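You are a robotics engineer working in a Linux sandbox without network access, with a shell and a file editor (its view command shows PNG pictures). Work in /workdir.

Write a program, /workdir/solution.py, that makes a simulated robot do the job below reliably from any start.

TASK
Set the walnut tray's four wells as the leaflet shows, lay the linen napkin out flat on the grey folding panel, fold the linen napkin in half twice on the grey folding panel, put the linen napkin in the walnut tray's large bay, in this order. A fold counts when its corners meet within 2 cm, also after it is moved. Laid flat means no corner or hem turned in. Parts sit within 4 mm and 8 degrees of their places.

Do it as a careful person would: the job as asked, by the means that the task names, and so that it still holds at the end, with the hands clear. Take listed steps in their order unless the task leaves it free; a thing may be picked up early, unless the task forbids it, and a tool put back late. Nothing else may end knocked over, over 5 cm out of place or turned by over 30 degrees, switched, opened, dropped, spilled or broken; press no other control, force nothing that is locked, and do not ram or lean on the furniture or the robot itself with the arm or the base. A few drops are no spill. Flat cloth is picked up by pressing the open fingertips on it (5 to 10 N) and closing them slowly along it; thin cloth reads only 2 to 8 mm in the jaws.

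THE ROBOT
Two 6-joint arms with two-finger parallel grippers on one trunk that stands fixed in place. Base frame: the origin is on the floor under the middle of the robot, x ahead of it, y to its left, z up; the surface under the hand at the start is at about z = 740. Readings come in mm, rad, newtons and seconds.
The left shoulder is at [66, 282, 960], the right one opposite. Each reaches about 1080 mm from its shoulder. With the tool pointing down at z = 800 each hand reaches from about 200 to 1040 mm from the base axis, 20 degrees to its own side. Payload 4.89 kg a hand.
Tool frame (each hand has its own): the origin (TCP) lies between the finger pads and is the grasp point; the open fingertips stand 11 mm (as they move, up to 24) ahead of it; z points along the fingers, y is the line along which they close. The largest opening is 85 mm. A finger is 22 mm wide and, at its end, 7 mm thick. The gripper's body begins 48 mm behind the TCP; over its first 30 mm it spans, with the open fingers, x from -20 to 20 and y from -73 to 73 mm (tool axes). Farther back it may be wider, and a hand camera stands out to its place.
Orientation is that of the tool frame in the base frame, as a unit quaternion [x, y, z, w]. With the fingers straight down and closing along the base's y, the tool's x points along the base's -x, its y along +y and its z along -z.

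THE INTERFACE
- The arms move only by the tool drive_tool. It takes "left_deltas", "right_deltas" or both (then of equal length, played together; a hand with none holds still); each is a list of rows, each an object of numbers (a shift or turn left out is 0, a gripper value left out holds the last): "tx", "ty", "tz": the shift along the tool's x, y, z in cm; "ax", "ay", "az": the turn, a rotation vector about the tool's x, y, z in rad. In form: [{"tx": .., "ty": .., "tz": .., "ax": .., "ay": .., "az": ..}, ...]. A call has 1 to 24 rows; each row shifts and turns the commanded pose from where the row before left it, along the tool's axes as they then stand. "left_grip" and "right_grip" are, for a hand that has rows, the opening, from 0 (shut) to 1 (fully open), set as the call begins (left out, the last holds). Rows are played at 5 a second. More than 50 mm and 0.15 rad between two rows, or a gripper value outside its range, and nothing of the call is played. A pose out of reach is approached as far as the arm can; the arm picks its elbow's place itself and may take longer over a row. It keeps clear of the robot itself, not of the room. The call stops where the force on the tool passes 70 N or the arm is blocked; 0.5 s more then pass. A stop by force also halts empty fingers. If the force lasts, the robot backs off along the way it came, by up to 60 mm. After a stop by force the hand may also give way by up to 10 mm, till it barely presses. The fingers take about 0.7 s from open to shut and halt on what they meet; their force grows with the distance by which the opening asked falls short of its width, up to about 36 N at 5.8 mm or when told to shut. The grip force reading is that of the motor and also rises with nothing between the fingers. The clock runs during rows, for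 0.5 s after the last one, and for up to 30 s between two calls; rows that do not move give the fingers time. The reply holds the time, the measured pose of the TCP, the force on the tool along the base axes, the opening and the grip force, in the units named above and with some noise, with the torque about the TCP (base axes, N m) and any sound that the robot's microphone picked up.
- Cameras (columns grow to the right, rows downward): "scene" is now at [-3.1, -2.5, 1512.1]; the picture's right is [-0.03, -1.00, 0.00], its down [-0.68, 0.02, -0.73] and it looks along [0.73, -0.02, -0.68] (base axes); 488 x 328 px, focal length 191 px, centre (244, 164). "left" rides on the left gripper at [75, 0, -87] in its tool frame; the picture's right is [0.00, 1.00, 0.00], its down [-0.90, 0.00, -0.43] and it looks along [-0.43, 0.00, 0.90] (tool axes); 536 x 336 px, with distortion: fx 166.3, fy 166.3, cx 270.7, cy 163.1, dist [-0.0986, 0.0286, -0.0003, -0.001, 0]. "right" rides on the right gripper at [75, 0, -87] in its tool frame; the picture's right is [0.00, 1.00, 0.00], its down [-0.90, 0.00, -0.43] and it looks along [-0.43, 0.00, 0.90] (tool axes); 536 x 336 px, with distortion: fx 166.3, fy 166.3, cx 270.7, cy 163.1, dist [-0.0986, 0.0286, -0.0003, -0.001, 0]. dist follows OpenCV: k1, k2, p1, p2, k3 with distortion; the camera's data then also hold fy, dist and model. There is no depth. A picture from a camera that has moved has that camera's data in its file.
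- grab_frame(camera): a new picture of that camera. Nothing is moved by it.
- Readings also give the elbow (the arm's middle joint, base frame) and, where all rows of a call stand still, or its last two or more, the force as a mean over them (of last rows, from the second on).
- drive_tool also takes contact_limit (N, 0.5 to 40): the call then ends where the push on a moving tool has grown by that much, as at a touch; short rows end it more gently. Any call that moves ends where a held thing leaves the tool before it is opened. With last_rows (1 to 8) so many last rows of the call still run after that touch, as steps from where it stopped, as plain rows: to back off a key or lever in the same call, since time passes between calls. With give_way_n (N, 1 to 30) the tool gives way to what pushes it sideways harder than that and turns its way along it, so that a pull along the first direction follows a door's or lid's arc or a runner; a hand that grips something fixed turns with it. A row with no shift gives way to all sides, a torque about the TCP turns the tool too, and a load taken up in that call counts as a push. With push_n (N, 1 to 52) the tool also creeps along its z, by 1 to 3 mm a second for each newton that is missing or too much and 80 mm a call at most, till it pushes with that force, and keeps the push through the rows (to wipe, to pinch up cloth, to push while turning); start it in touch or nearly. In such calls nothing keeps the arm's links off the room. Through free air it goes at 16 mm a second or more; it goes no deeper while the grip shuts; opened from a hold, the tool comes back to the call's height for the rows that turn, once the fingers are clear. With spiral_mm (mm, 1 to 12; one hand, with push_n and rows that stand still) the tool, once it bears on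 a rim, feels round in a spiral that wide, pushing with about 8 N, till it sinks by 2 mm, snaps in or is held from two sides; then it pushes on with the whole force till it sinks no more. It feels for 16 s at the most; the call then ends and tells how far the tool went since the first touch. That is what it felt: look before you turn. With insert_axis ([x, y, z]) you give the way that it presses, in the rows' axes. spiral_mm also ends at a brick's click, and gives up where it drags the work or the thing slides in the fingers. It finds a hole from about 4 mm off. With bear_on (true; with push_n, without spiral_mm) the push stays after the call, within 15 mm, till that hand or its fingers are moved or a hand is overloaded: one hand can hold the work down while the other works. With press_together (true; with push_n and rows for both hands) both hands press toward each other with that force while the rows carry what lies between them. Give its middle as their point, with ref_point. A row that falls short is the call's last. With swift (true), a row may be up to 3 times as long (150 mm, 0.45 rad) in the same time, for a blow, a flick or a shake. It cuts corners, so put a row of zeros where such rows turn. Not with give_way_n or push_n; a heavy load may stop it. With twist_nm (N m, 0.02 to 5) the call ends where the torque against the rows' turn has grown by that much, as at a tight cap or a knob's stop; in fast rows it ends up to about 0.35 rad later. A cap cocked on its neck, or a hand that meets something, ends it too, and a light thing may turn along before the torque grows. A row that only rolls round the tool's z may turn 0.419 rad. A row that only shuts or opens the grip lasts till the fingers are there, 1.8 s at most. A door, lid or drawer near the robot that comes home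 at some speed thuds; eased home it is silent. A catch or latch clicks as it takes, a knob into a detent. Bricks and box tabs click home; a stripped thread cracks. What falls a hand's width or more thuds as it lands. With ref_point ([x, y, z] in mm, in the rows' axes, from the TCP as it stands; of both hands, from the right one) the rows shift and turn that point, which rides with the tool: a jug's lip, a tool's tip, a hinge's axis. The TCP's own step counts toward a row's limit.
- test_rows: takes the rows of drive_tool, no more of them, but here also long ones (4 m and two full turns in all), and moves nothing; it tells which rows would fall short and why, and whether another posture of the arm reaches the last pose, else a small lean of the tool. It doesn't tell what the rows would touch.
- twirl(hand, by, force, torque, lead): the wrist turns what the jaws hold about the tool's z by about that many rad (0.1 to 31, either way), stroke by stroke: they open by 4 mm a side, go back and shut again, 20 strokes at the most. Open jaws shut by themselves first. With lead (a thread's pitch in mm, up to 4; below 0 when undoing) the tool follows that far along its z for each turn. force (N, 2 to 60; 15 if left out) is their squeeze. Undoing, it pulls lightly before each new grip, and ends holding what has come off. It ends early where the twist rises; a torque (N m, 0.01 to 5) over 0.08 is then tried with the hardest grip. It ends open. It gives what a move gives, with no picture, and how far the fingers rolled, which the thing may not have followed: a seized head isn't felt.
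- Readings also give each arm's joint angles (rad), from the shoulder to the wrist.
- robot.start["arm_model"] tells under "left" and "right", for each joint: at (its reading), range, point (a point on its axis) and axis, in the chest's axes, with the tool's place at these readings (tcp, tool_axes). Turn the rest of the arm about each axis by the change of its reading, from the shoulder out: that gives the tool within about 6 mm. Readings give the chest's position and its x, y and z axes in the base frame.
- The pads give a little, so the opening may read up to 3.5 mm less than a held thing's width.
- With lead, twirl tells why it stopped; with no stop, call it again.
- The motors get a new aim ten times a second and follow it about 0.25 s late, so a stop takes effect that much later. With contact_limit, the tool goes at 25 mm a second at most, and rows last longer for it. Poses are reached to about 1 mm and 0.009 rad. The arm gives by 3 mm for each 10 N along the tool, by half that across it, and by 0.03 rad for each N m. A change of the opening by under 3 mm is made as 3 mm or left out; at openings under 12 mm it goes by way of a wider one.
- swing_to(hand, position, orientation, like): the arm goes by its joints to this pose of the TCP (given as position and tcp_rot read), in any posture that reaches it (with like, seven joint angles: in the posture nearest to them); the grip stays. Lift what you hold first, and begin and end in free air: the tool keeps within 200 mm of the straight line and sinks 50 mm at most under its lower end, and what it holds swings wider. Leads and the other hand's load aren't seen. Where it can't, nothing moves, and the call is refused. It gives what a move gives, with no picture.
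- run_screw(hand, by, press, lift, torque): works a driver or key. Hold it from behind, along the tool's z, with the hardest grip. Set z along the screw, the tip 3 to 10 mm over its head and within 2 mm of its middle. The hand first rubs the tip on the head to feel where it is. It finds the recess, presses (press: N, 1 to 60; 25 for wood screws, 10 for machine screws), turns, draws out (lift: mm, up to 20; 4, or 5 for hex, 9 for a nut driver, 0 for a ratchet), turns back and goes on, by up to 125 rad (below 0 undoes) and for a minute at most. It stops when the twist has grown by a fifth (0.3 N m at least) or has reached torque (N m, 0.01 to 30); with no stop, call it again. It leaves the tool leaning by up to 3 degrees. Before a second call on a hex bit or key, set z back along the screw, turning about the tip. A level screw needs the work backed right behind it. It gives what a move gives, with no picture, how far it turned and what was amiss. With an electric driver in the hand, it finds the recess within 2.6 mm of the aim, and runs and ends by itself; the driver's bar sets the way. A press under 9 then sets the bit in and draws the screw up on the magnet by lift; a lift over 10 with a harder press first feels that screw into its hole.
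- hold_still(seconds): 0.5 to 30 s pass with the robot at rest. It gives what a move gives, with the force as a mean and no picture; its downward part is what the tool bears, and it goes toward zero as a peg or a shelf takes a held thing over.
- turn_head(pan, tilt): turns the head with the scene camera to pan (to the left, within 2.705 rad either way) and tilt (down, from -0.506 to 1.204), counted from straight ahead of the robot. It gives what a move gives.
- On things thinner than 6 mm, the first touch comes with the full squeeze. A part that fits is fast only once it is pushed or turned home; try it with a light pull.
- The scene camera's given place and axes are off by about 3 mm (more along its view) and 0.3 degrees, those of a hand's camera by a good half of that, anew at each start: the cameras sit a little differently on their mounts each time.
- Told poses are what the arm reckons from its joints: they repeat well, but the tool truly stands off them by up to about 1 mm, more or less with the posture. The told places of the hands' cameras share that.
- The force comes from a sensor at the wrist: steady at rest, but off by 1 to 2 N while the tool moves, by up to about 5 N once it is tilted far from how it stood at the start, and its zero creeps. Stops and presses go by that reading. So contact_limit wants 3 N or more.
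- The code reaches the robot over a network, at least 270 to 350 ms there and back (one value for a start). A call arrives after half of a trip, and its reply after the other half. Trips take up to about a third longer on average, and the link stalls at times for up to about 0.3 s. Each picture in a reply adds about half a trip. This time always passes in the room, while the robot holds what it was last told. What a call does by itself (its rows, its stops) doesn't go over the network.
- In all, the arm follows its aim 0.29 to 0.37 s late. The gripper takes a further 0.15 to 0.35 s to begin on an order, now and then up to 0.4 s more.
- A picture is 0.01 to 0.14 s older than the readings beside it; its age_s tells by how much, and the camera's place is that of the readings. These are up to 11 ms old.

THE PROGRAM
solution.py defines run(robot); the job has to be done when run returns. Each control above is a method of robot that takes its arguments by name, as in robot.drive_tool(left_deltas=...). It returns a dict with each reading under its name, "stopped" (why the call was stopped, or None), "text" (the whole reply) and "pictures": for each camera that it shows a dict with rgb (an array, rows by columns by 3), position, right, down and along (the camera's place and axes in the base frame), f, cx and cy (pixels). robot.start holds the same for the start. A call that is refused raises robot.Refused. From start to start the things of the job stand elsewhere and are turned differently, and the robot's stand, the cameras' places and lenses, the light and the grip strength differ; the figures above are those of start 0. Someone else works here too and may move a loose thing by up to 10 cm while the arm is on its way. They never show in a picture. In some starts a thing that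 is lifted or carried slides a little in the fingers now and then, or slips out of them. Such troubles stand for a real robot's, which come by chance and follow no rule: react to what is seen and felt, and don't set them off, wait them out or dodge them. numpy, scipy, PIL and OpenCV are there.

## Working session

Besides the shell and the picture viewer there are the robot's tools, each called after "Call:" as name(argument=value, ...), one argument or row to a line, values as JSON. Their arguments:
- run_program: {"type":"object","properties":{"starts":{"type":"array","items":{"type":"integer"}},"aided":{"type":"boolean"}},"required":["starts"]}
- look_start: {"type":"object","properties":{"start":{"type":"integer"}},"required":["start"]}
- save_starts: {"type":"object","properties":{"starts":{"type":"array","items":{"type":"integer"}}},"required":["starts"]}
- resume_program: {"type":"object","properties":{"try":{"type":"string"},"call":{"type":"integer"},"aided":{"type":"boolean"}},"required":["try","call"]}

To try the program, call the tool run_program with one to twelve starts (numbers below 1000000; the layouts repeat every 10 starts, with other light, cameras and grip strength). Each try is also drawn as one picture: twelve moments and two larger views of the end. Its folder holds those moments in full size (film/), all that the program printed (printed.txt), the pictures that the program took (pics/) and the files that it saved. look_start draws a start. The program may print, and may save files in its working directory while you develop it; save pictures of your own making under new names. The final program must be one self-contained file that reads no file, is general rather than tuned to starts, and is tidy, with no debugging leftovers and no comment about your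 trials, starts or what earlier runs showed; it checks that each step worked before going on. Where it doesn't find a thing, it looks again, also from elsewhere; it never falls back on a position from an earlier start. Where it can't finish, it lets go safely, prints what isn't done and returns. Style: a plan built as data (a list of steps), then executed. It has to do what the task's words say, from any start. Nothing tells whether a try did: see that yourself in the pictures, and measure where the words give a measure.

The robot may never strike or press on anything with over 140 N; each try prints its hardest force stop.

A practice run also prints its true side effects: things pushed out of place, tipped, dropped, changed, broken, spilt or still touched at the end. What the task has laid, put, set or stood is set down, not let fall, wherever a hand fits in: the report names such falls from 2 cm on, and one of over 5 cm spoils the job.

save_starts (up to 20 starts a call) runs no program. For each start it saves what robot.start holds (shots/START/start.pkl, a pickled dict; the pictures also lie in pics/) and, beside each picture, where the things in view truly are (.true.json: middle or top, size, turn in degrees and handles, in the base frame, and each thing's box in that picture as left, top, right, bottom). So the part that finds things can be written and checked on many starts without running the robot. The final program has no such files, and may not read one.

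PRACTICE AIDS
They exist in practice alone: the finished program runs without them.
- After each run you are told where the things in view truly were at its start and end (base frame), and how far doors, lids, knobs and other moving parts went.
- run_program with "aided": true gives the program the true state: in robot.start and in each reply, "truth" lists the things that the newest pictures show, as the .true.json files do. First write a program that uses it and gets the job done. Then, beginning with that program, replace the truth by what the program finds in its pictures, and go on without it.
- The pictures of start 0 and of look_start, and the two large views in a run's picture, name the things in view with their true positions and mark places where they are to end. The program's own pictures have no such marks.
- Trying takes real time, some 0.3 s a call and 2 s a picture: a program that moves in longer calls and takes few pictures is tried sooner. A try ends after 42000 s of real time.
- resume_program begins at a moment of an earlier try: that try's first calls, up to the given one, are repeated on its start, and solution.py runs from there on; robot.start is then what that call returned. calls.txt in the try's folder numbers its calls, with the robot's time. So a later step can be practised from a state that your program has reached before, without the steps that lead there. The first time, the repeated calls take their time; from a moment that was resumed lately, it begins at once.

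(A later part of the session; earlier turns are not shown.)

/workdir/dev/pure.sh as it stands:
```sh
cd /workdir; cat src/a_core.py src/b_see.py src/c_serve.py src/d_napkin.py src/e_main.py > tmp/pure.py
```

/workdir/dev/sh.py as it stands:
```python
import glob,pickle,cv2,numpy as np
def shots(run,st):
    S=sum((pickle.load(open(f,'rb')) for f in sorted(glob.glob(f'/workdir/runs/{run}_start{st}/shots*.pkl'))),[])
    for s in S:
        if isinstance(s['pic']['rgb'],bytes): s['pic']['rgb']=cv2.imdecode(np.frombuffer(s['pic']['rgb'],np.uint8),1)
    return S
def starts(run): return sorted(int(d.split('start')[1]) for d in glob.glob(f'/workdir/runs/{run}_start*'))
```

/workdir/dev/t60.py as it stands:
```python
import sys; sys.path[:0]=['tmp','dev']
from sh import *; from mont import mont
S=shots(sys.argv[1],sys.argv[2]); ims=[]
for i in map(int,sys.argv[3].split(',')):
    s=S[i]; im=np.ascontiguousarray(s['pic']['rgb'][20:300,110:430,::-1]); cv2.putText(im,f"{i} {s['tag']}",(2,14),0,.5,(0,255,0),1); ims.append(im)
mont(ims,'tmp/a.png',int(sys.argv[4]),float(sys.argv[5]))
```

Call:
resume_program(
  try="043_start713",
  call=264,
  aided=true,
)

```text
start 713: the program ran to its end; ended at 482 s after 21 calls; force stops 0; side effects: none; picture: runs/047_start713/film.png
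truly, at the start (base frame, mm): walnut tray middle [772.0, -373.0, 748.0], turned -165.0 degrees; espresso tumbler middle [630.0, 159.0, 773.0], turned -65.0 degrees; mousse glass middle [868.0, 385.0, 766.0], turned -80.0 degrees; fluted cake middle [795.0, 299.0, 765.0], turned -19.0 degrees; pistachio macaron middle [800.0, 197.0, 756.0], turned 2.0 degrees; raspberry macaron middle [770.0, 423.0, 751.0], turned -126.0 degrees; linen napkin middle [999.0, 253.0, 750.0], its own corners [[973.0, 112.0, 741.0], [855.0, 163.0, 742.0], [1002.0, 404.0, 778.0], [1095.0, 357.0, 741.0]], 44% lying open; grey folding panel top [830.0, -100.0, 740.0], turned 0.0 degrees; walnut tray's large bay top [782.0, -410.0, 747.0], turned -165.0 degrees; slate platter middle [715.0, 230.0, 742.0], turned -90.0 degrees
truly, at the end (base frame, mm): walnut tray middle [771.0, -419.0, 748.0], turned -165.0 degrees; espresso tumbler middle [830.0, -282.0, 775.0], turned -65.0 degrees; mousse glass middle [767.0, -299.0, 773.0], turned -81.0 degrees; fluted cake middle [708.0, -316.0, 767.0], turned -19.0 degrees; pistachio macaron middle [650.0, -332.0, 758.0], turned 4.0 degrees; raspberry macaron middle [650.0, -332.0, 781.0], turned -124.0 degrees; linen napkin middle [905.0, 127.0, 746.0], its own corners [[960.0, 38.0, 741.0], [774.0, -27.0, 751.0], [835.0, 273.0, 741.0], [1010.0, 277.0, 741.0]], 59% lying open; grey folding panel top [830.0, -100.0, 740.0], turned 0.0 degrees; walnut tray's large bay top [781.0, -456.0, 747.0], turned -165.0 degrees; slate platter middle [715.0, 230.0, 742.0], turned -90.0 degrees
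All steps are done.
```

```bash
cd /workdir && grep -v pic# runs/047_start713/log.txt | cut -c1-220; python3 dev/t60.py 047 713 3,5,7 3 1.4
```

```text
451 (856.0 159.8) (0.9 0.3) T[[973,112,741],[855,163,742],[1002,404,778],[1095,357,741]] open 0.44 top 42 d[129,285,111,274,296,309]
462 pressed (895.3 171.9 765.2) (-1.3 0.2 8.2) T[[973,112,741],[856,162,742],[1002,404,778],[1095,357,741]] open 0.44 top 42 d[127,285,111,274,296,308]
467 dragged (821.0 0.5 765.3) (0.6 1.9 9.4) T[[975,55,742],[789,-6,760],[840,280,741],[1015,290,741]] open 0.56 top 48 d[197,291,175,238,262,373]
472 lifted (819.5 -0.4 815.6) (0.4 -0.2 0.0) T[[960,38,741],[774,-27,751],[835,273,741],[1010,277,741]] open 0.59 top 40 d[197,306,175,244,266,385]
477 away (845.7 130.5 953.0) (0.1 -0.2 0.6) T[[960,38,741],[774,-27,751],[835,273,741],[1010,277,741]] open 0.59 top 40 d[197,306,175,244,266,385]
```

View /workdir/tmp/a.png

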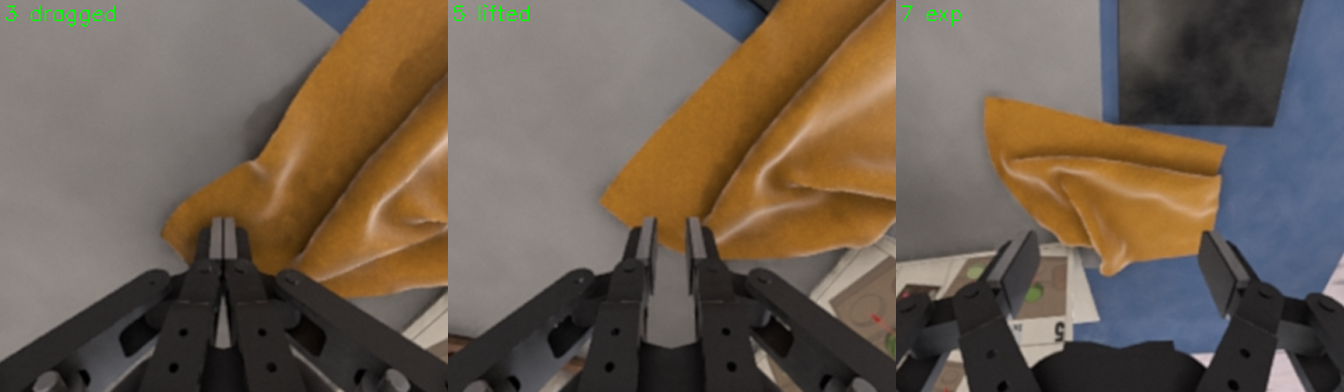

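```bash
cd /workdir && cat src/c_serve.py
```

```text
# ---------------------------------------------------------------- the table as last seen

SURVEY_SPOTS = {LEFT: [(705.0, 200.0), (700.0, 400.0), (700.0, 0.0), (850.0, 300.0)],
                RIGHT: [(750.0, -440.0), (700.0, -150.0), (700.0, -650.0), (850.0, -350.0)]}


def other(hand):
    return LEFT if hand == RIGHT else RIGHT


class Table:
    """What is known of the things on the table."""

    def __init__(self, rig):
        self.rig = rig
        self.panel = self.edge = self.tray = self.napkin = None
        self.tray_slid_by = np.zeros(2)
        self.places = {}
        self.served = []

    def overviews(self, *hands):
        """Views from high above, one place after the other."""
        for spots in zip(*(SURVEY_SPOTS[hand] for hand in hands)):
            for hand, xy in zip(hands, spots):
                self.make_way(hand, xy)
                yield self.rig.look_down(hand, np.array(xy), 1135.0)

    def make_way(self, hand, xy):
        if gap(self.rig.pose(other(hand)).at, xy) < 450.0:
            self.rig.rest(other(hand))

    def note(self, view):
        """Take down the loose desserts and the napkin that an overview shows."""
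        for dessert in DESSERTS:
            xy = None if dessert in self.served else spot(view, dessert)
            if xy is not None and gap(xy, view.origin) < 420.0:
                self.places[dessert] = xy
        cloth = find_cloth(view, *WORKTOP, TABLE + 8.0)
        if cloth is not None and cloth.area > (self.napkin.area if self.napkin else 0.12 * NAPKIN ** 2):
            self.napkin = cloth

    def seek(self, dessert):
        self.places.pop(dessert, None)
        for view in self.overviews(LEFT, RIGHT):
            self.note(view)
            if dessert in self.places:
                return
        raise Trouble(f"the {dessert.name} is nowhere seen standing")

    def seek_napkin(self):
        self.napkin = None
        for view in self.overviews(LEFT, RIGHT):
            self.note(view)
            if self.napkin is not None:
                return
        raise Trouble("the napkin is nowhere seen")

    def seek_tray(self):
        for view in self.overviews(RIGHT):
            tray = find_tray(view, like=self.tray if self.served else None)
            if tray is not None and tray.outline_fit(view, 3.0) > 0.15:
                self.set_tray(tray)
                return
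        raise Trouble("the tray is nowhere seen")

    def set_tray(self, tray):
        for dessert in self.served:
            self.places[dessert] = tray.place(self.tray.local(self.places[dessert]))
        self.tray = tray

    def free_wells(self, *beside):
        taken = [*(self.places[dessert] for dessert in self.served), *beside]
        return [well for well, xy in enumerate(self.tray.place(Tray.WELLS)) if all(gap(xy, t) > 45.0 for t in taken)]

    def look_at_wells(self):
        view = self.rig.look_down(RIGHT, self.tray.place(Tray.WELLS.mean(axis=0)), 935.0, yaw=0.0)
        self.set_tray(self.tray.fitted(view, self.free_wells()))

    def obstacles(self, beside=None):
        """Rows of x, y, radius and top for what stands on the table."""
        rows = [(*xy, 8.0, TABLE + 25.0) for xy in self.napkin.outline[::12]] if self.napkin else []
        for dessert, xy in self.places.items():
            if dessert is not beside:
                stacked = dessert in self.served and dessert is RASPBERRY
                rows.append((*xy, dessert.width / 2 + 1.0, Tray.FLOOR + dessert.height * (2 if stacked else 1)))
        return np.array(rows).reshape(-1, 4)

    def tray_reach(self):
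        """The y of the tray's leftmost corner."""
        return self.tray.corners()[:, 1].max()


def survey(table):
    """Find the panel, the tray and the desserts, and how the right hand's camera sits on its mount."""
    rig, views = table.rig, []
    rig.travel({hand: vantage(hand, np.array(SURVEY_SPOTS[hand][0]), 1135.0) for hand in HANDS})
    for view in table.overviews(LEFT, RIGHT):
        views.append(view)
        table.note(view)
        table.panel = find_panel(views)
        if len(views) > 1 and table.panel is not None and len(table.places) == len(DESSERTS):
            break
    if table.panel is None:
        raise Trouble("the panel is nowhere seen")
    table.seek_tray()
    shots = []
    for yaw in (85.0, -85.0):
        rig.travel({RIGHT: vantage(RIGHT, table.tray.place(Tray.WELLS.mean(axis=0)), 935.0, yaw)}, clear=845.0)
        shots.append((rig.picture(RIGHT), rig.pose(RIGHT)))
    error = mount_error(shots, table.tray)
    if np.linalg.norm(error) < 10.0:
        rig.mount_error[RIGHT] = error
    table.set_tray(table.tray.fitted(View(shots[-1][0], shots[-1][1].axes @ rig.mount_error[RIGHT]), range(4)))


# ---------------------------------------------------------------- room for the napkin

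PANEL_MARGIN, TRAY_MARGIN = 12.0, 22.0
TRAY_MAY_SHIFT = 42.0


def rim_hold(tray, uv, yaw, lean):
    axes = tool_axes(tray.turn + yaw, lean)
    tips = point(tray.place(uv), Tray.FLOOR + 2.0 + 11.0 * abs(axes[2, 0]))
    return Pose(tips - finger_length(10.0) * axes[:, 2], axes)


def best_rim_hold(table, shift):
    """The hold on the rim that leaves the hand room and leads the tray by that shift with the least twist."""
    tray, obstacles, options = table.tray, table.obstacles(), []
    holds = [((side * 123.0, v), yaw) for side in (-1, 1) for v in range(-50, 126, 25) for yaw in (90, -90)]
    holds += [((u, 149.0), yaw) for u in range(-100, 101, 25) for yaw in (0, 180)]
    for (uv, yaw), lean in itertools.product(holds, range(-24, 25, 8)):
        xy, pose = tray.place(uv), rim_hold(tray, uv, yaw, lean)
        hand_radius = 10.0 + (obstacles[:, 3] - Tray.RIM) * (1.3 + abs(lean) / 20.0)
        roomy = np.all(np.linalg.norm(obstacles[:, :2] - xy, axis=1) > obstacles[:, 2] + hand_radius)
        if roomy and pose.at[0] < FARTHEST and can_hold(RIGHT, pose) and can_hold(RIGHT, shifted(pose, shift)):
            options.append((abs(across(xy - tray[:2]) @ unit(shift)) + 2.0 * abs(lean), pose))
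    if not options:
        raise Trouble("the tray's rim is out of reach")
    return min(options, key=lambda option: option[0])[1]


def slide_tray(table, shift):
    """Lead the tray by its rim, and see where that has brought it."""
    rig, before, taken = table.rig, table.tray, False
    hold = best_rim_hold(table, shift)
    table.make_way(RIGHT, hold.at)
    rig.travel({RIGHT: raised(hold, 20.0)}, clear=845.0, grip=26.0)
    if before.shows_in(rig.view(RIGHT)) and not rig.move(RIGHT, hold, step=8.0, contact_limit=8.0):
        rig.stay([RIGHT], 4, grip=0.0)
        taken = rig.opening(RIGHT) > 5.0
        if taken:
            rig.move(RIGHT, shifted(hold, shift), step=5.0, contact_limit=30.0)
        rig.stay([RIGHT], 1, grip=26.0)
    table.seek_tray()
    table.look_at_wells()
    if taken:
        table.tray_slid_by += np.subtract(table.tray[:2], before[:2])


def make_room(table):
    """Slide the tray aside where it lies on the part of the panel that the napkin needs."""
    for _ in range(4):
        lacking = PANEL_MARGIN + NAPKIN + TRAY_MARGIN - (table.panel[1][1] - table.tray_reach())
        if lacking < 8.0:
            return
        slide_tray(table, np.array([0.0, -lacking]))
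    raise Trouble("the tray stays in the napkin's way")


def put_tray_back(table):
    """Undo the tray's shift, unless it was a small one."""
    for _ in range(4):
        if np.linalg.norm(table.tray_slid_by) < TRAY_MAY_SHIFT:
            return
        slide_tray(table, -table.tray_slid_by)
    raise Trouble("the tray stays out of its place")


# ---------------------------------------------------------------- the desserts

Sighting = namedtuple("Sighting", "xy foot askew")
Held = namedtuple("Held", "hand dessert height yaw lean")
Seat = namedtuple("Seat", "offset slant")


def hold_pose(dessert, xy, foot, yaw, lean):
    """The pose in which the hand holds a dessert that stands at xy with its foot at that height."""
    axes = tool_axes(yaw, lean)
    lowest = finger_length(dessert.width) * -axes[2, 2] + 11.0 * abs(axes[2, 0])
    return Pose(point(xy, foot + dessert.tips + lowest), axes)


def clearance(xy, yaw, reach, obstacles):
    """The room between each obstacle and fingers that stand out by reach to both sides of xy."""
    side, apart = across(toward(yaw)), obstacles[:, :2] - xy
    beside = apart - np.clip(apart @ side, -reach, reach)[:, None] * side
    return np.linalg.norm(beside, axis=1) - obstacles[:, 2] - 13.0


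def roomiest_yaw(table, hand, dessert, xy, lean, liked):
    """The yaw near the liked one in which the open fingers have room round the dessert, or None."""
    obstacles = table.obstacles(beside=dessert)
    scores = {yaw: np.min(clearance(xy, yaw, dessert.width / 2 + 22.0, obstacles), initial=20.0)
              - 0.04 * abs(wrapped(yaw - liked))
              for yaw in liked + np.arange(-180.0, 180.0, 10.0)
              if can_hold(hand, hold_pose(dessert, xy, TABLE, yaw, lean))}
    return max(scores, key=scores.get, default=None)


def well_approach(tray, dessert, well):
    """The yaw and lean for setting a dessert into a well, the fingers as near crosswise to the row as can be."""
    options = [(2.0 * abs(lean) + abs(skew) + 0.02 * abs(wrapped(yaw)), wrapped(yaw), lean)
               for way, skew, lean in itertools.product((0, 180), range(-45, 46, 15), range(-28, 29, 4))
               for yaw in [tray.turn + way + skew]
               if can_hold(RIGHT, hold_pose(dessert, tray.place(Tray.WELLS[well]), Tray.FLOOR, yaw, lean))]
    if not options:
        raise Trouble("the well is out of reach")
    return min(options)[1:]


def sight(table, hand, dessert, yaw):
    """Look at a dessert from straight above. None if it is gone from there or the hand is too short."""
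    for _ in range(3):
        table.make_way(hand, table.places[dessert])
        view = table.rig.look_down(hand, table.places[dessert], 935.0, yaw)
        xy = spot(view, dessert, near=table.places[dessert])
        if xy is None:
            table.seek(dessert)
            return None
        table.places[dessert] = xy
        if gap(xy, view.origin) < 18.0:
            if np.all(abs(table.tray.local(xy)) < Tray.HALF + dessert.width / 2):
                foot, askew = Tray.FLOOR + 2.0, True
                if PISTACHIO in table.served and gap(xy, table.places[PISTACHIO]) < 25.0:
                    foot = Tray.FLOOR + PISTACHIO.height
            else:
                share = slate_share(view, xy, dessert, table.panel)
                foot, askew = TABLE + 5.0 * min(share / 0.6, 1.0), 0.1 < share < 0.4
            table.places[dessert] = middle(view, dessert, xy, foot)
            return Sighting(table.places[dessert], foot, askew)
    return None


def pick_up(table, hand, dessert, seen, yaw, lean, seen_twice):
    """Close the fingers gently round the dessert. None if it is missed, or if a last look shows it elsewhere."""
    rig, pose = table.rig, hold_pose(dessert, seen.xy, seen.foot, yaw, lean)
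    over = raised(pose, dessert.height - dessert.tips + 10.0)
    rig.travel({hand: over}, clear=848.0, grip=dessert.width + 20.0)
    xy = spot(rig.view(hand), dessert, seen.foot, near=seen.xy)
    if xy is not None and gap(xy, seen.xy) > 15.0 and not seen_twice:
        table.places[dessert] = xy
        return None
    if not rig.move(hand, pose, step=8.0, contact_limit=6.0):
        for grip in dessert.grips:
            for opening in (dessert.grips[0] + 4.0, grip, None):
                rig.stay([hand], 1, grip=opening)
            if rig.squeeze(hand) >= dessert.hold:
                break
        if rig.grips(hand):
            return Held(hand, dessert, rig.pose(hand).at[2] - seen.foot, yaw, lean)
    rig.stay([hand], 2, grip=dessert.width + 20.0)
    rig.move(hand, over, step=20.0)
    return None


def carrying_heights(table, dessert, places, yaws):
    """How high the foot of a dessert is carried along a route.

    It keeps low over free ground, so that it cannot slide far in the fingers, and clears all else by more than that.
    """
    obstacles, heights = table.obstacles(beside=dessert), []
    for xy, yaw in zip(places, yaws):
        touched = ((clearance(xy, yaw, dessert.width / 2 + 12.0, obstacles) < 4.0)
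                   | (np.linalg.norm(obstacles[:, :2] - xy, axis=1) < obstacles[:, 2] + dessert.width / 2 + 7.0))
        over_tray = np.all(abs(table.tray.local(xy)) < Tray.HALF + 50.0)
        heights.append(np.max(obstacles[touched, 3] + 20.0, initial=Tray.RIM + 20.0 if over_tray else TABLE + 17.0))
    steps = abs(np.subtract.outer(range(len(places)), range(len(places))))
    return np.max(ndimage.maximum_filter1d(heights, 3, mode="nearest") - 15.0 * steps, axis=1)


def carry(table, held, goal, yaw):
    """Carry a dessert to goal, turning it to yaw, by the straight or bowed route on which it stays lowest."""
    rig, hand = table.rig, held.hand
    start = rig.pose(hand)
    rolls = [posture(hand, pose)[1] for pose in (start, Pose(point(goal, start.at[2]), tool_axes(yaw, held.lean)))]
    turn = wrapped(yaw - held.yaw)
    turn -= 360.0 * round((turn - rolls[1] + rolls[0]) / 360.0)
    shares = np.linspace(0.0, 1.0, 2 + int(max(gap(start.at, goal) / 20.0, abs(turn) / 8.0)))
    way, yaws = goal - start.at[:2], held.yaw + shares * turn
    bounds = np.array([start.at[:2], goal, table.panel[0], table.panel[1] - (150.0, 0.0)])
    routes = []
    for bow in np.linspace(-0.35, 0.35, 15):
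        places = start.at[:2] + np.outer(shares, way) + np.outer(bow * np.sin(math.pi * shares), across(way))
        places = np.clip(places, bounds.min(axis=0), bounds.max(axis=0))
        heights = carrying_heights(table, held.dessert, places, yaws)
        poses = [Pose(point(xy, z + held.height), tool_axes(angle, held.lean))
                 for xy, z, angle in zip(places, heights, yaws)]
        routes.append((sum(not reaches(hand, pose) for pose in poses), heights.mean() + 15.0 * abs(bow), poses))
    stop = rig.move(hand, *min(routes, key=lambda route: route[:2])[2], step=32.0, holds=lambda: rig.grips(hand))
    table.places[held.dessert] = rig.pose(hand).at[:2]
    return None if stop else held._replace(yaw=yaw)


def let_go(table, hand, dessert):
    rig = table.rig
    rig.stay([hand], 2, grip=dessert.width + 12.0)
    rig.move(hand, at_height(rig.pose(hand), max(rig.pose(hand).at[2], 848.0)), step=25.0)


def set_down(table, held, xy, foot):
    """Lower a dessert till it stands and let go. Gives by how much it came to rest too high."""
    rig, hand = table.rig, held.hand
    pose = Pose(point(xy, foot + held.height), tool_axes(held.yaw, held.lean))
    deepest = -6.0 if rig.squeeze(hand) > 10.0 else 0.3
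    for height, step in ((12.0, 15.0), (7.0, 3.0), (deepest, 1.2)):
        if rig.move(hand, raised(pose, height), step=step, contact_limit=3.5, holds=lambda: rig.grips(hand)):
            break
    too_high = rig.pose(hand).at[2] - pose.at[2]
    table.places[held.dessert] = np.array(xy)
    let_go(table, hand, held.dessert)
    return too_high


def free_spot(table, hand, dessert):
    """A clear place on the panel that both hands reach."""
    spots = [np.array([x, table.panel[1][1] - inset]) for x in (740.0, 680.0, 780.0) for inset in range(80, 300, 40)]
    obstacles = table.obstacles(beside=dessert)

    def worth(xy):
        room = np.min(np.linalg.norm(obstacles[:, :2] - xy, axis=1) - obstacles[:, 2], initial=90.0)
        return min(room, np.max(abs(table.tray.local(xy)) - Tray.HALF)) - 0.05 * abs(xy[1] + 50.0)
    return max((xy for xy in spots if can_hold(hand, hold_pose(dessert, xy, TABLE, 0.0, 0.0))), key=worth)


def to_panel(table, held):
    """Stand a held dessert upright on the panel."""
    xy = free_spot(table, held.hand, held.dessert)
    table.make_way(held.hand, xy)
    fits = [yaw for yaw in (held.yaw, 0.0) if can_hold(held.hand, hold_pose(held.dessert, xy, TABLE, yaw, held.lean))]
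    carried = carry(table, held, xy, fits[0] if fits else 0.0)
    if carried:
        set_down(table, carried, xy, TABLE)
    else:
        let_go(table, held.hand, held.dessert)


def to_well(table, held, well, foot, yaw):
    """Set a held dessert into a well. Gives by how much it came to rest too high, or None if it did not get there."""
    xy, side = table.tray.place(Tray.WELLS[well]), across(toward(table.tray.turn))
    ways_in = [way for way in (xy + 70.0 * side, xy - 70.0 * side)
               if can_hold(RIGHT, hold_pose(held.dessert, way, foot, yaw, held.lean))]
    way_in = min(ways_in, key=lambda way: gap(way, table.places[held.dessert]), default=xy)
    carried = carry(table, held, way_in, yaw)
    if carried and not table.tray.shows_in(table.rig.view(RIGHT)):
        to_panel(table, carried)
        table.seek_tray()
        table.look_at_wells()
        return None
    carried = carried and carry(table, carried, xy, yaw)
    if not carried:
        let_go(table, RIGHT, held.dessert)
        return None
    return set_down(table, carried, xy, foot)


def look_into_well(table, dessert, well, foot):
    """How far the dessert is seen to stand off the middle of its well and, for the cake, how it leans."""
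    yaw, _ = well_approach(table.tray, dessert, well)
    view = table.rig.look_down(RIGHT, table.tray.place(Tray.WELLS[well]), 935.0, yaw)
    if not table.tray.shows_in(view):
        table.seek_tray()
        view = table.rig.look_down(RIGHT, table.tray.place(Tray.WELLS[well]), 935.0, yaw)
    xy = spot(view, dessert, foot, near=table.places[dessert])
    if xy is None:
        return Seat(math.inf, np.zeros(2))
    table.set_tray(table.tray.fitted(view, table.free_wells(xy)))
    top = table.places[dessert] = middle(view, dessert, xy, foot)
    slant = cake_slant(view, top, foot) if dessert is CAKE else np.zeros(2)
    return Seat(gap(top, table.tray.place(Tray.WELLS[well])), slant)


def settle(table, dessert, well, foot):
    """How far a dessert ends off its well's middle. If its foot has caught on the edge, it is led the way it leans."""
    seat = look_into_well(table, dessert, well, foot)
    for allowed in (0.95, 1.15):
        if seat.offset > 6.0 or np.linalg.norm(seat.slant) < allowed:
            break
        caught = Sighting(table.tray.place(Tray.WELLS[well]), foot + 2.0, True)
        if pick_up(table, RIGHT, dessert, caught, *well_approach(table.tray, dessert, well), seen_twice=True):
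            table.rig.move(RIGHT, shifted(table.rig.pose(RIGHT), 3.5 * unit(seat.slant)), step=1.0)
            let_go(table, RIGHT, dessert)
        seat = look_into_well(table, dessert, well, foot)
    return seat.offset if np.linalg.norm(seat.slant) < 1.5 else math.inf


def footing(on):
    return Tray.FLOOR + (on.height if on else 0.0)


def serve(table, dessert, well, on=None):
    """Set a dessert into a well, or on the dessert in it. Where it cannot go straight, it goes by way of the panel."""
    doubts, seen = 0, None
    for _ in range(14):
        if dessert not in table.places:
            table.seek(dessert)
        yaw, lean = well_approach(table.tray, dessert, well)
        xy = table.places[dessert]
        direct = can_hold(RIGHT, hold_pose(dessert, xy + 25.0 * unit(xy - SHOULDER[RIGHT][:2]), TABLE, 0.0, 0.0))
        hand = RIGHT if direct or xy[1] < -150.0 else LEFT
        liked = yaw if hand == RIGHT else 0.0
        before, seen = seen, sight(table, hand, dessert, liked)
        if seen is None:
            continue
        straight = hand == RIGHT and not seen.askew
        for grip_lean in ([lean] if straight else []) + [0.0, 8.0, 16.0, 24.0]:
            grip_yaw = roomiest_yaw(table, hand, dessert, seen.xy, grip_lean, liked)
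            if grip_yaw is not None:
                break
        else:
            raise Trouble(f"the {dessert.name} is out of reach")
        held = pick_up(table, hand, dessert, seen, grip_yaw, grip_lean, before and gap(before.xy, seen.xy) < 4.0)
        if held and not (straight and grip_lean == lean):
            to_panel(table, held)
        elif held:
            too_high = to_well(table, held, well, footing(on), yaw)
            offset = math.inf if too_high is None else settle(table, dessert, well, footing(on))
            if offset < max(dessert.play, 2.8):
                doubts += 1
                if too_high < 2.5 and offset < dessert.play or doubts > 2:
                    table.served.append(dessert)
                    return
    raise Trouble(f"the {dessert.name} does not sit in its place")


def look_over_wells(table, setting):
    """See that the uppermost dessert of each well still sits in its place, and set it anew if not."""
    table.rig.rest(LEFT)
    for dessert, well, on in {place[1]: place for place in setting}.values():
        if all(look_into_well(table, dessert, well, footing(on)).offset > 4.0 for _ in range(2)):
            table.served.remove(dessert)
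            serve(table, dessert, well, on)
```

```bash
cd /workdir && sed -n 1,270p src/b_see.py
```

```text
# ---------------------------------------------------------------- seeing

class Colours:
    """Sampled colours as brightness and as log ratios of red and of blue to green."""

    def __init__(self, rgb):
        red, green, blue = np.moveaxis(np.maximum(np.nan_to_num(rgb), 0.0) + 4.0, -1, 0)
        self.seen = np.isfinite(rgb[..., 0])
        self.light, self.glow = (red + green + blue) / 3.0, red - blue
        self.red, self.blue = np.log(red / green), np.log(blue / green)
        self.warmth, self.hue = self.red - self.blue, self.red + 0.5 * self.blue
        self.neutral = self.seen & (abs(self.red) < 0.17) & (abs(self.blue) < 0.2)
        self.table = (self.red < -0.15) & (self.blue > 0.15)
        self.wood = (self.red > 0.12) & (self.blue < 0.03) & (self.blue > -0.45)
        self.orange = (self.red > 0.12) & (self.blue < -0.3)
        self.linen = self.orange & (self.blue < -1.35 * self.red)
        self.green = (self.red < -0.07) & (self.blue < -0.28)
        self.pink = (self.red > 0.28) & (self.blue > 0.08)


def sample(view, points):
    """The picture's colours at points of the room, NaN outside the picture."""
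    pixels = view.pixels(points).astype(np.float32)
    grid = pixels.reshape(-1, pixels.shape[-2], 2)
    rgb = cv2.remap(view.rgb, grid[..., 0], grid[..., 1], cv2.INTER_LINEAR,
                    borderMode=cv2.BORDER_CONSTANT, borderValue=(np.nan,) * 3)
    return rgb.reshape(*pixels.shape[:-1], 3)


class Chart(Colours):
    """A picture redrawn as seen from straight above, true to scale at the height z."""

    def __init__(self, view, low, high, z, cell):
        self.low, self.cell = np.array(low, float), cell
        self.xy = np.stack(np.meshgrid(np.arange(low[0], high[0], cell), np.arange(low[1], high[1], cell),
                                       indexing="ij"), -1)
        super().__init__(sample(view, point(self.xy, z)))

    def ring_mean(self, values, inner, outer):
        """The mean of values over a ring round every cell."""
        half = int(outer / self.cell) + 1
        radius = np.hypot(*np.mgrid[-half:half + 1, -half:half + 1]) * self.cell
        ring = ((radius >= inner) & (radius <= outer)).astype(np.float32)
        return cv2.filter2D(values.astype(np.float32), -1, ring / ring.sum(), borderType=cv2.BORDER_CONSTANT)

    def all_round(self, values, radius, count=16):
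        """The values at that distance from every cell, one layer for each direction."""
        return np.array([ndimage.shift(values, step / self.cell, order=1, mode="nearest")
                         for step in circle((0.0, 0.0), radius, count)])

    def largest(self, mask, speck):
        """The largest patch of a mask with its holes filled, ignoring whatever is narrower than speck."""
        size = max(int(speck / self.cell), 1)
        labels, count = ndimage.label(ndimage.binary_opening(mask, np.ones((size, size))))
        if not count:
            return np.zeros_like(mask)
        return ndimage.binary_fill_holes(labels == 1 + np.argmax(np.bincount(labels.ravel())[1:]))

    def area(self, mask):
        return mask.sum() * self.cell ** 2


WORKTOP = (520.0, -860.0), (1060.0, 600.0)


def circle(centre, radii, count=48):
    angles = np.linspace(0.0, 2 * math.pi, count, endpoint=False)
    return np.asarray(centre)[:2] + np.multiply.outer(radii, np.stack([np.cos(angles), np.sin(angles)], -1))


def best_near(cost, start, steps):
    """The minimum of cost near start, for first steps of the given sizes."""
    start = np.asarray(start, float)
    simplex = np.vstack([start, start + np.diag(steps)])
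    return optimize.minimize(cost, start, method="Nelder-Mead",
                             options={"initial_simplex": simplex, "xatol": 0.03, "fatol": 1e-4}).x


def tumbler_likeness(chart):
    inside, rim, outside = (chart.all_round(chart.light, radius) + 1.0 for radius in (18.0, 26.0, 33.0))
    hollow, edged = (np.clip(8.0 * (1.0 - darker / rim), -0.5, 1.0).mean(axis=0) for darker in (inside, outside))
    plain = np.clip(5.0 * chart.ring_mean(chart.neutral, 0, 27) - 3.5, 0.0, 1.0)
    return np.maximum(hollow, 0.0) ** 2 * np.clip(edged / 0.7, 0.0, 1.0) * plain


def mousse_likeness(chart):
    berry = np.minimum(chart.ring_mean(chart.red > 0.35, 0, 11) / 0.2, 1.0)
    cream = chart.neutral & (chart.light > 0.75 * ndimage.maximum_filter(chart.light, int(50 / chart.cell)))
    rim = np.clip(chart.ring_mean(cream, 13, 19) - 0.4 * chart.ring_mean(cream, 24, 30), 0.0, 1.0)
    return 1.2 * berry * rim ** 2


def cake_likeness(chart):
    top = chart.ring_mean(chart.light, 3, 11) + 1.0
    crust = np.clip(4.0 * (top - chart.ring_mean(chart.light, 15, 19)) / top, 0.0, 1.0)
    crust *= np.clip(chart.ring_mean(chart.red > 0.15, 11, 17) / 0.85, 0.0, 1.0) ** 3
    crust *= np.clip(2.2 - 4.0 * chart.ring_mean(chart.linen, 11, 17), 0.0, 1.0)
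    return crust * (chart.ring_mean(chart.orange, 0, 11) - 2.0 * chart.ring_mean(chart.orange, 24, 32))


def macaron_likeness(colour):
    def likeness(chart):
        shell = getattr(chart, colour)
        return chart.ring_mean(shell, 0, 21) - 0.5 * chart.ring_mean(shell, 24, 30)
    return likeness


# grips: ever narrower openings, tried till it is held with the force hold; tips: the fingertips' height over its foot;
# play: how far off the middle it can stand in its well; face and rings: the height and radii of what shows its middle
Dessert = namedtuple("Dessert", "name width height grips hold tips play face rings likeness")
CAKE_GRIPS = tuple(np.arange(39.2, 36.5, -0.4))
MACARON_GRIPS = tuple(np.arange(43.8, 42.1, -0.2))
TUMBLER = Dessert("espresso tumbler", 56.0, 56.0, (50.0,), 10.0, 24.0, 2.6, 56.0, (20.0, 30.0), tumbler_likeness)
MOUSSE = Dessert("mousse glass", 46.0, 52.0, (40.0,), 10.0, 18.0, 2.4, 41.0, (15.0, 24.0), mousse_likeness)
CAKE = Dessert("fluted cake", 40.0, 41.0, CAKE_GRIPS, 1.1, 10.0, 3.2, 38.0, (4.0, 19.0), cake_likeness)
PISTACHIO = Dessert("pistachio macaron", 44.0, 23.0, MACARON_GRIPS, 1.3, 7.0, 2.8, 18.0, (18.0, 24.0),
                    macaron_likeness("green"))
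RASPBERRY = PISTACHIO._replace(name="raspberry macaron", likeness=macaron_likeness("pink"))
DESSERTS = TUMBLER, MOUSSE, CAKE, PISTACHIO, RASPBERRY


def spot(view, dessert, foot=TABLE + 2.5, near=None, within=150.0):
    """Where a dessert stands upright in the picture, or None."""
    box = WORKTOP if near is None else (near[:2] - within - 40.0, near[:2] + within + 40.0)
    chart = Chart(view, *box, foot + dessert.face, 2.0 if near is None else 1.5)
    likeness = dessert.likeness(chart) * (chart.ring_mean(chart.seen, 0, 24) > 0.9)
    if near is not None:
        away = np.linalg.norm(chart.xy - near[:2], axis=-1)
        likeness = np.where((likeness > 0.5) & (away < within), likeness + 0.002 * (within - away), 0.0)
    best = np.unravel_index(np.argmax(likeness), likeness.shape)
    return chart.xy[best] if likeness[best] > 0.5 else None


def middle(view, dessert, guess, foot):
    """The point near guess round which the dessert, seen from above, looks alike on all sides.

    The cake's glaze glints, so only its hue counts.
    """
    radii = np.arange(*dessert.rings, 0.7)

    def unevenness(xy):
        rgb = np.nan_to_num(sample(view, point(circle(xy, radii), foot + dessert.face)))
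        looks = 100.0 * Colours(rgb).hue if dessert is CAKE else rgb
        return np.abs(looks - np.median(looks, axis=1, keepdims=True)).mean()
    start = min((guess + np.array(step) for step in itertools.product((-2.0, 0.0, 2.0), repeat=2)), key=unevenness)
    return best_near(unevenness, start, (1.0, 1.0))


def cake_slant(view, top, foot):
    """Which way and how much the cake leans. Seen from above, its dark flank shows wider on the other side."""
    hue = Colours(sample(view, point(circle(top, np.arange(15.0, 26.0, 0.5)), foot + CAKE.face))).hue
    flank = np.clip((hue - np.median(hue[-1])) / 0.08 - 0.3, 0.0, 1.0).sum(axis=0)
    return 0.1 * (view.origin[:2] - top) - (flank[:, None] * circle((0.0, 0.0), 1.0)).mean(axis=0)


def slate_share(view, xy, dessert, panel):
    """How much of the ground round a dessert, seen from above, is the slate."""
    above = view.origin[2] - TABLE
    ring = circle(xy, dessert.width / 2 * above / (above - dessert.height) + 5.0)
    ground = Colours(sample(view, point(ring, TABLE + 2.5)))
    return np.mean(~ground.table & (ring[:, 1] > panel[1][1] + 4.0) & (ring[:, 0] > panel[0][0] - 30.0))


class Tray(namedtuple("Tray", "x y turn")):
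    """The tray's place. In its own axes the wells run along +u, left to right, and the bay lies toward +v."""

    HALF = np.array([128.0, 154.0])
    BAY_FROM, BAY_MIDDLE, BAY_HALF = -80.0, (0.0, 38.0), (118.0, 106.0)
    FLOOR, BOARD, RIM = TABLE + 7.0, TABLE + 11.0, TABLE + 17.0
    WELLS = np.array([[-93.5, -117.5], [-29.0, -117.5], [32.5, -117.5], [93.5, -117.5]])
    WELL_RADII = 21.7, 22.7, 22.9, 24.2

    def place(self, uv):
        u = toward(self.turn)
        return np.array(self[:2]) + np.asarray(uv, float) @ np.array([u, across(u)])

    def local(self, xy):
        u = toward(self.turn)
        return (np.asarray(xy, float)[..., :2] - self[:2]) @ np.array([u, across(u)]).T

    def corners(self):
        return self.place(self.HALF * np.array([[-1, -1], [1, -1], [1, 1], [-1, 1]]))

    def _beside_outline(self, view, width):
        """The picture's colours that far inside and outside the tray's outline."""
        share = np.linspace(-0.95, 0.95, 50)
        normals = np.repeat([[1.0, 0.0], [-1.0, 0.0], [0.0, 1.0], [0.0, -1.0]], len(share), axis=0)
        edge = (normals + np.tile(share, 4)[:, None] * abs(normals[:, ::-1])) * self.HALF
        wall_shows = np.sum((self.local(view.origin) - edge) * normals, -1) > 0.0
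        z = np.where(wall_shows, TABLE, np.where(edge[:, 1] > self.BAY_FROM, self.RIM, self.BOARD))
        return [Colours(sample(view, point(self.place(edge + side * normals), z))) for side in (-width, width)]

    def shows_in(self, view):
        """Whether the picture shows the tray at this place."""
        inner, outer = self._beside_outline(view, 7.0)
        agreeing, against = np.sum(inner.wood & outer.seen & ~outer.wood), np.sum(outer.wood | inner.table)
        return agreeing > max(20, 2.4 * against)

    def outline_fit(self, view, width=1.5):
        """How well the tray's outline parts wood from ground in the picture."""
        inner, outer = self._beside_outline(view, width)
        step = np.clip(inner.warmth, -0.1, 0.4) - np.clip(outer.warmth, -0.1, 0.4)
        usable = inner.seen & outer.seen & ~(inner.neutral & outer.neutral & (inner.light + outer.light < 150.0))
        return np.sum(step * usable) / max(usable.sum(), 60)

    def wells_fit(self, view, wells=range(4), width=0.8):
        """How well the rims of these wells show in the picture."""
        total = 0.0
        for well in wells:
            radii = self.WELL_RADII[well] + np.array([-width, width])
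            rim = Colours(sample(view, point(circle(self.place(self.WELLS[well]), radii), self.BOARD)))
            step = np.clip(np.log(rim.light[1] / rim.light[0]), -0.08, 0.15)
            total += np.mean(step * rim.seen.all(axis=0) * (rim.warmth.min(axis=0) > 0.15))
        return total / 4.0

    def fitted(self, view, wells=()):
        """This place adjusted to the picture, by the outline and the given empty wells."""
        def misfit(p):
            return -Tray(*p).outline_fit(view) - 2.0 * Tray(*p).wells_fit(view, wells)
        rough = self
        for width in (8.0, 3.0):
            rough = best_near(lambda p: -Tray(*p).outline_fit(view, width), rough, (width, width, width / 3))
        return Tray(*min((best_near(misfit, start, (1.0, 1.0, 0.4)) for start in (self, rough)), key=misfit))

    def followed(self, view):
        """Where the tray is now, if it has been shifted by a hand's breadth or less."""
        shifts = itertools.product(np.arange(-120.0, 121.0, 10.0), repeat=2)
        trays = [Tray(self.x + dx, self.y + dy, self.turn) for dx, dy in shifts]
        likeliest = sorted(trays, key=lambda tray: -tray.outline_fit(view, 8.0))[:4]
        return max((tray.fitted(view) for tray in likeliest), key=lambda tray: tray.outline_fit(view, 3.0))


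def find_tray(view, like=None):
    """The tray's place in a picture that shows it whole, or None. With like, the turn nearest to that one."""
    chart = Chart(view, *WORKTOP, Tray.BOARD, 3.0)
    wood = chart.largest(chart.wood, 18.0)
    if not 0.6 < chart.area(wood) / (4 * Tray.HALF.prod()) < 1.3:
        return None
    centre, _, turn = cv2.minAreaRect(chart.xy[wood].astype(np.float32))
    trays = [Tray(*centre, wrapped(turn + quarter)) for quarter in (0, 90, 180, 270)]
    if like is not None:
        return min(trays, key=lambda tray: abs(wrapped(tray.turn - like.turn))).fitted(view)
    return max((tray.fitted(view) for tray in trays),
               key=lambda tray: tray.outline_fit(view, 3.0) + 4.0 * tray.wells_fit(view, width=2.0))


PANEL_SIZE = 420.0


def find_panel(views):
    """The near right and far left corners of the grey panel, or None."""
    votes = 0.0
    for view in views:
        chart = Chart(view, WORKTOP[0], (1160.0, WORKTOP[1][1]), TABLE, 2.0)
        grey = chart.largest(chart.neutral & (chart.light > 1.15 * np.median(chart.light[chart.table]))
                             & (chart.xy[..., 0] > chart.xy[chart.largest(chart.table, 10.0)][:, 0].min() + 20.0), 40.0)
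        votes = votes + grey - chart.table.astype(np.float32)
    size = int(PANEL_SIZE / chart.cell)
    score = cv2.matchTemplate(votes.astype(np.float32), np.ones((size, size), np.float32), cv2.TM_CCORR)
    best = np.unravel_index(np.argmax(score), score.shape)
    return (chart.xy[best], chart.xy[best] + PANEL_SIZE) if score[best] > 0.4 * size * size else None


def mount_error(shots, tray):
    """How far the hand's camera sits off its told place (tool axes), from (picture, pose) shots of the empty tray."""
    def misfit(p):
        views = [View(picture, pose.axes @ p[3:]) for picture, pose in shots]
        return -sum(Tray(*p[:3]).outline_fit(view) + 2.0 * Tray(*p[:3]).wells_fit(view) for view in views)
```

```bash
cd /workdir && bash dev/pure.sh && cp tmp/pure.py solution.py && python3 dev/names.py; python3 -c "import solution" && mkdir -p tmp/src_048 && cp src/*.py tmp/src_048/
```

```text
unused ['run'] ['run']
table missing set()
rig missing set()
long []
```

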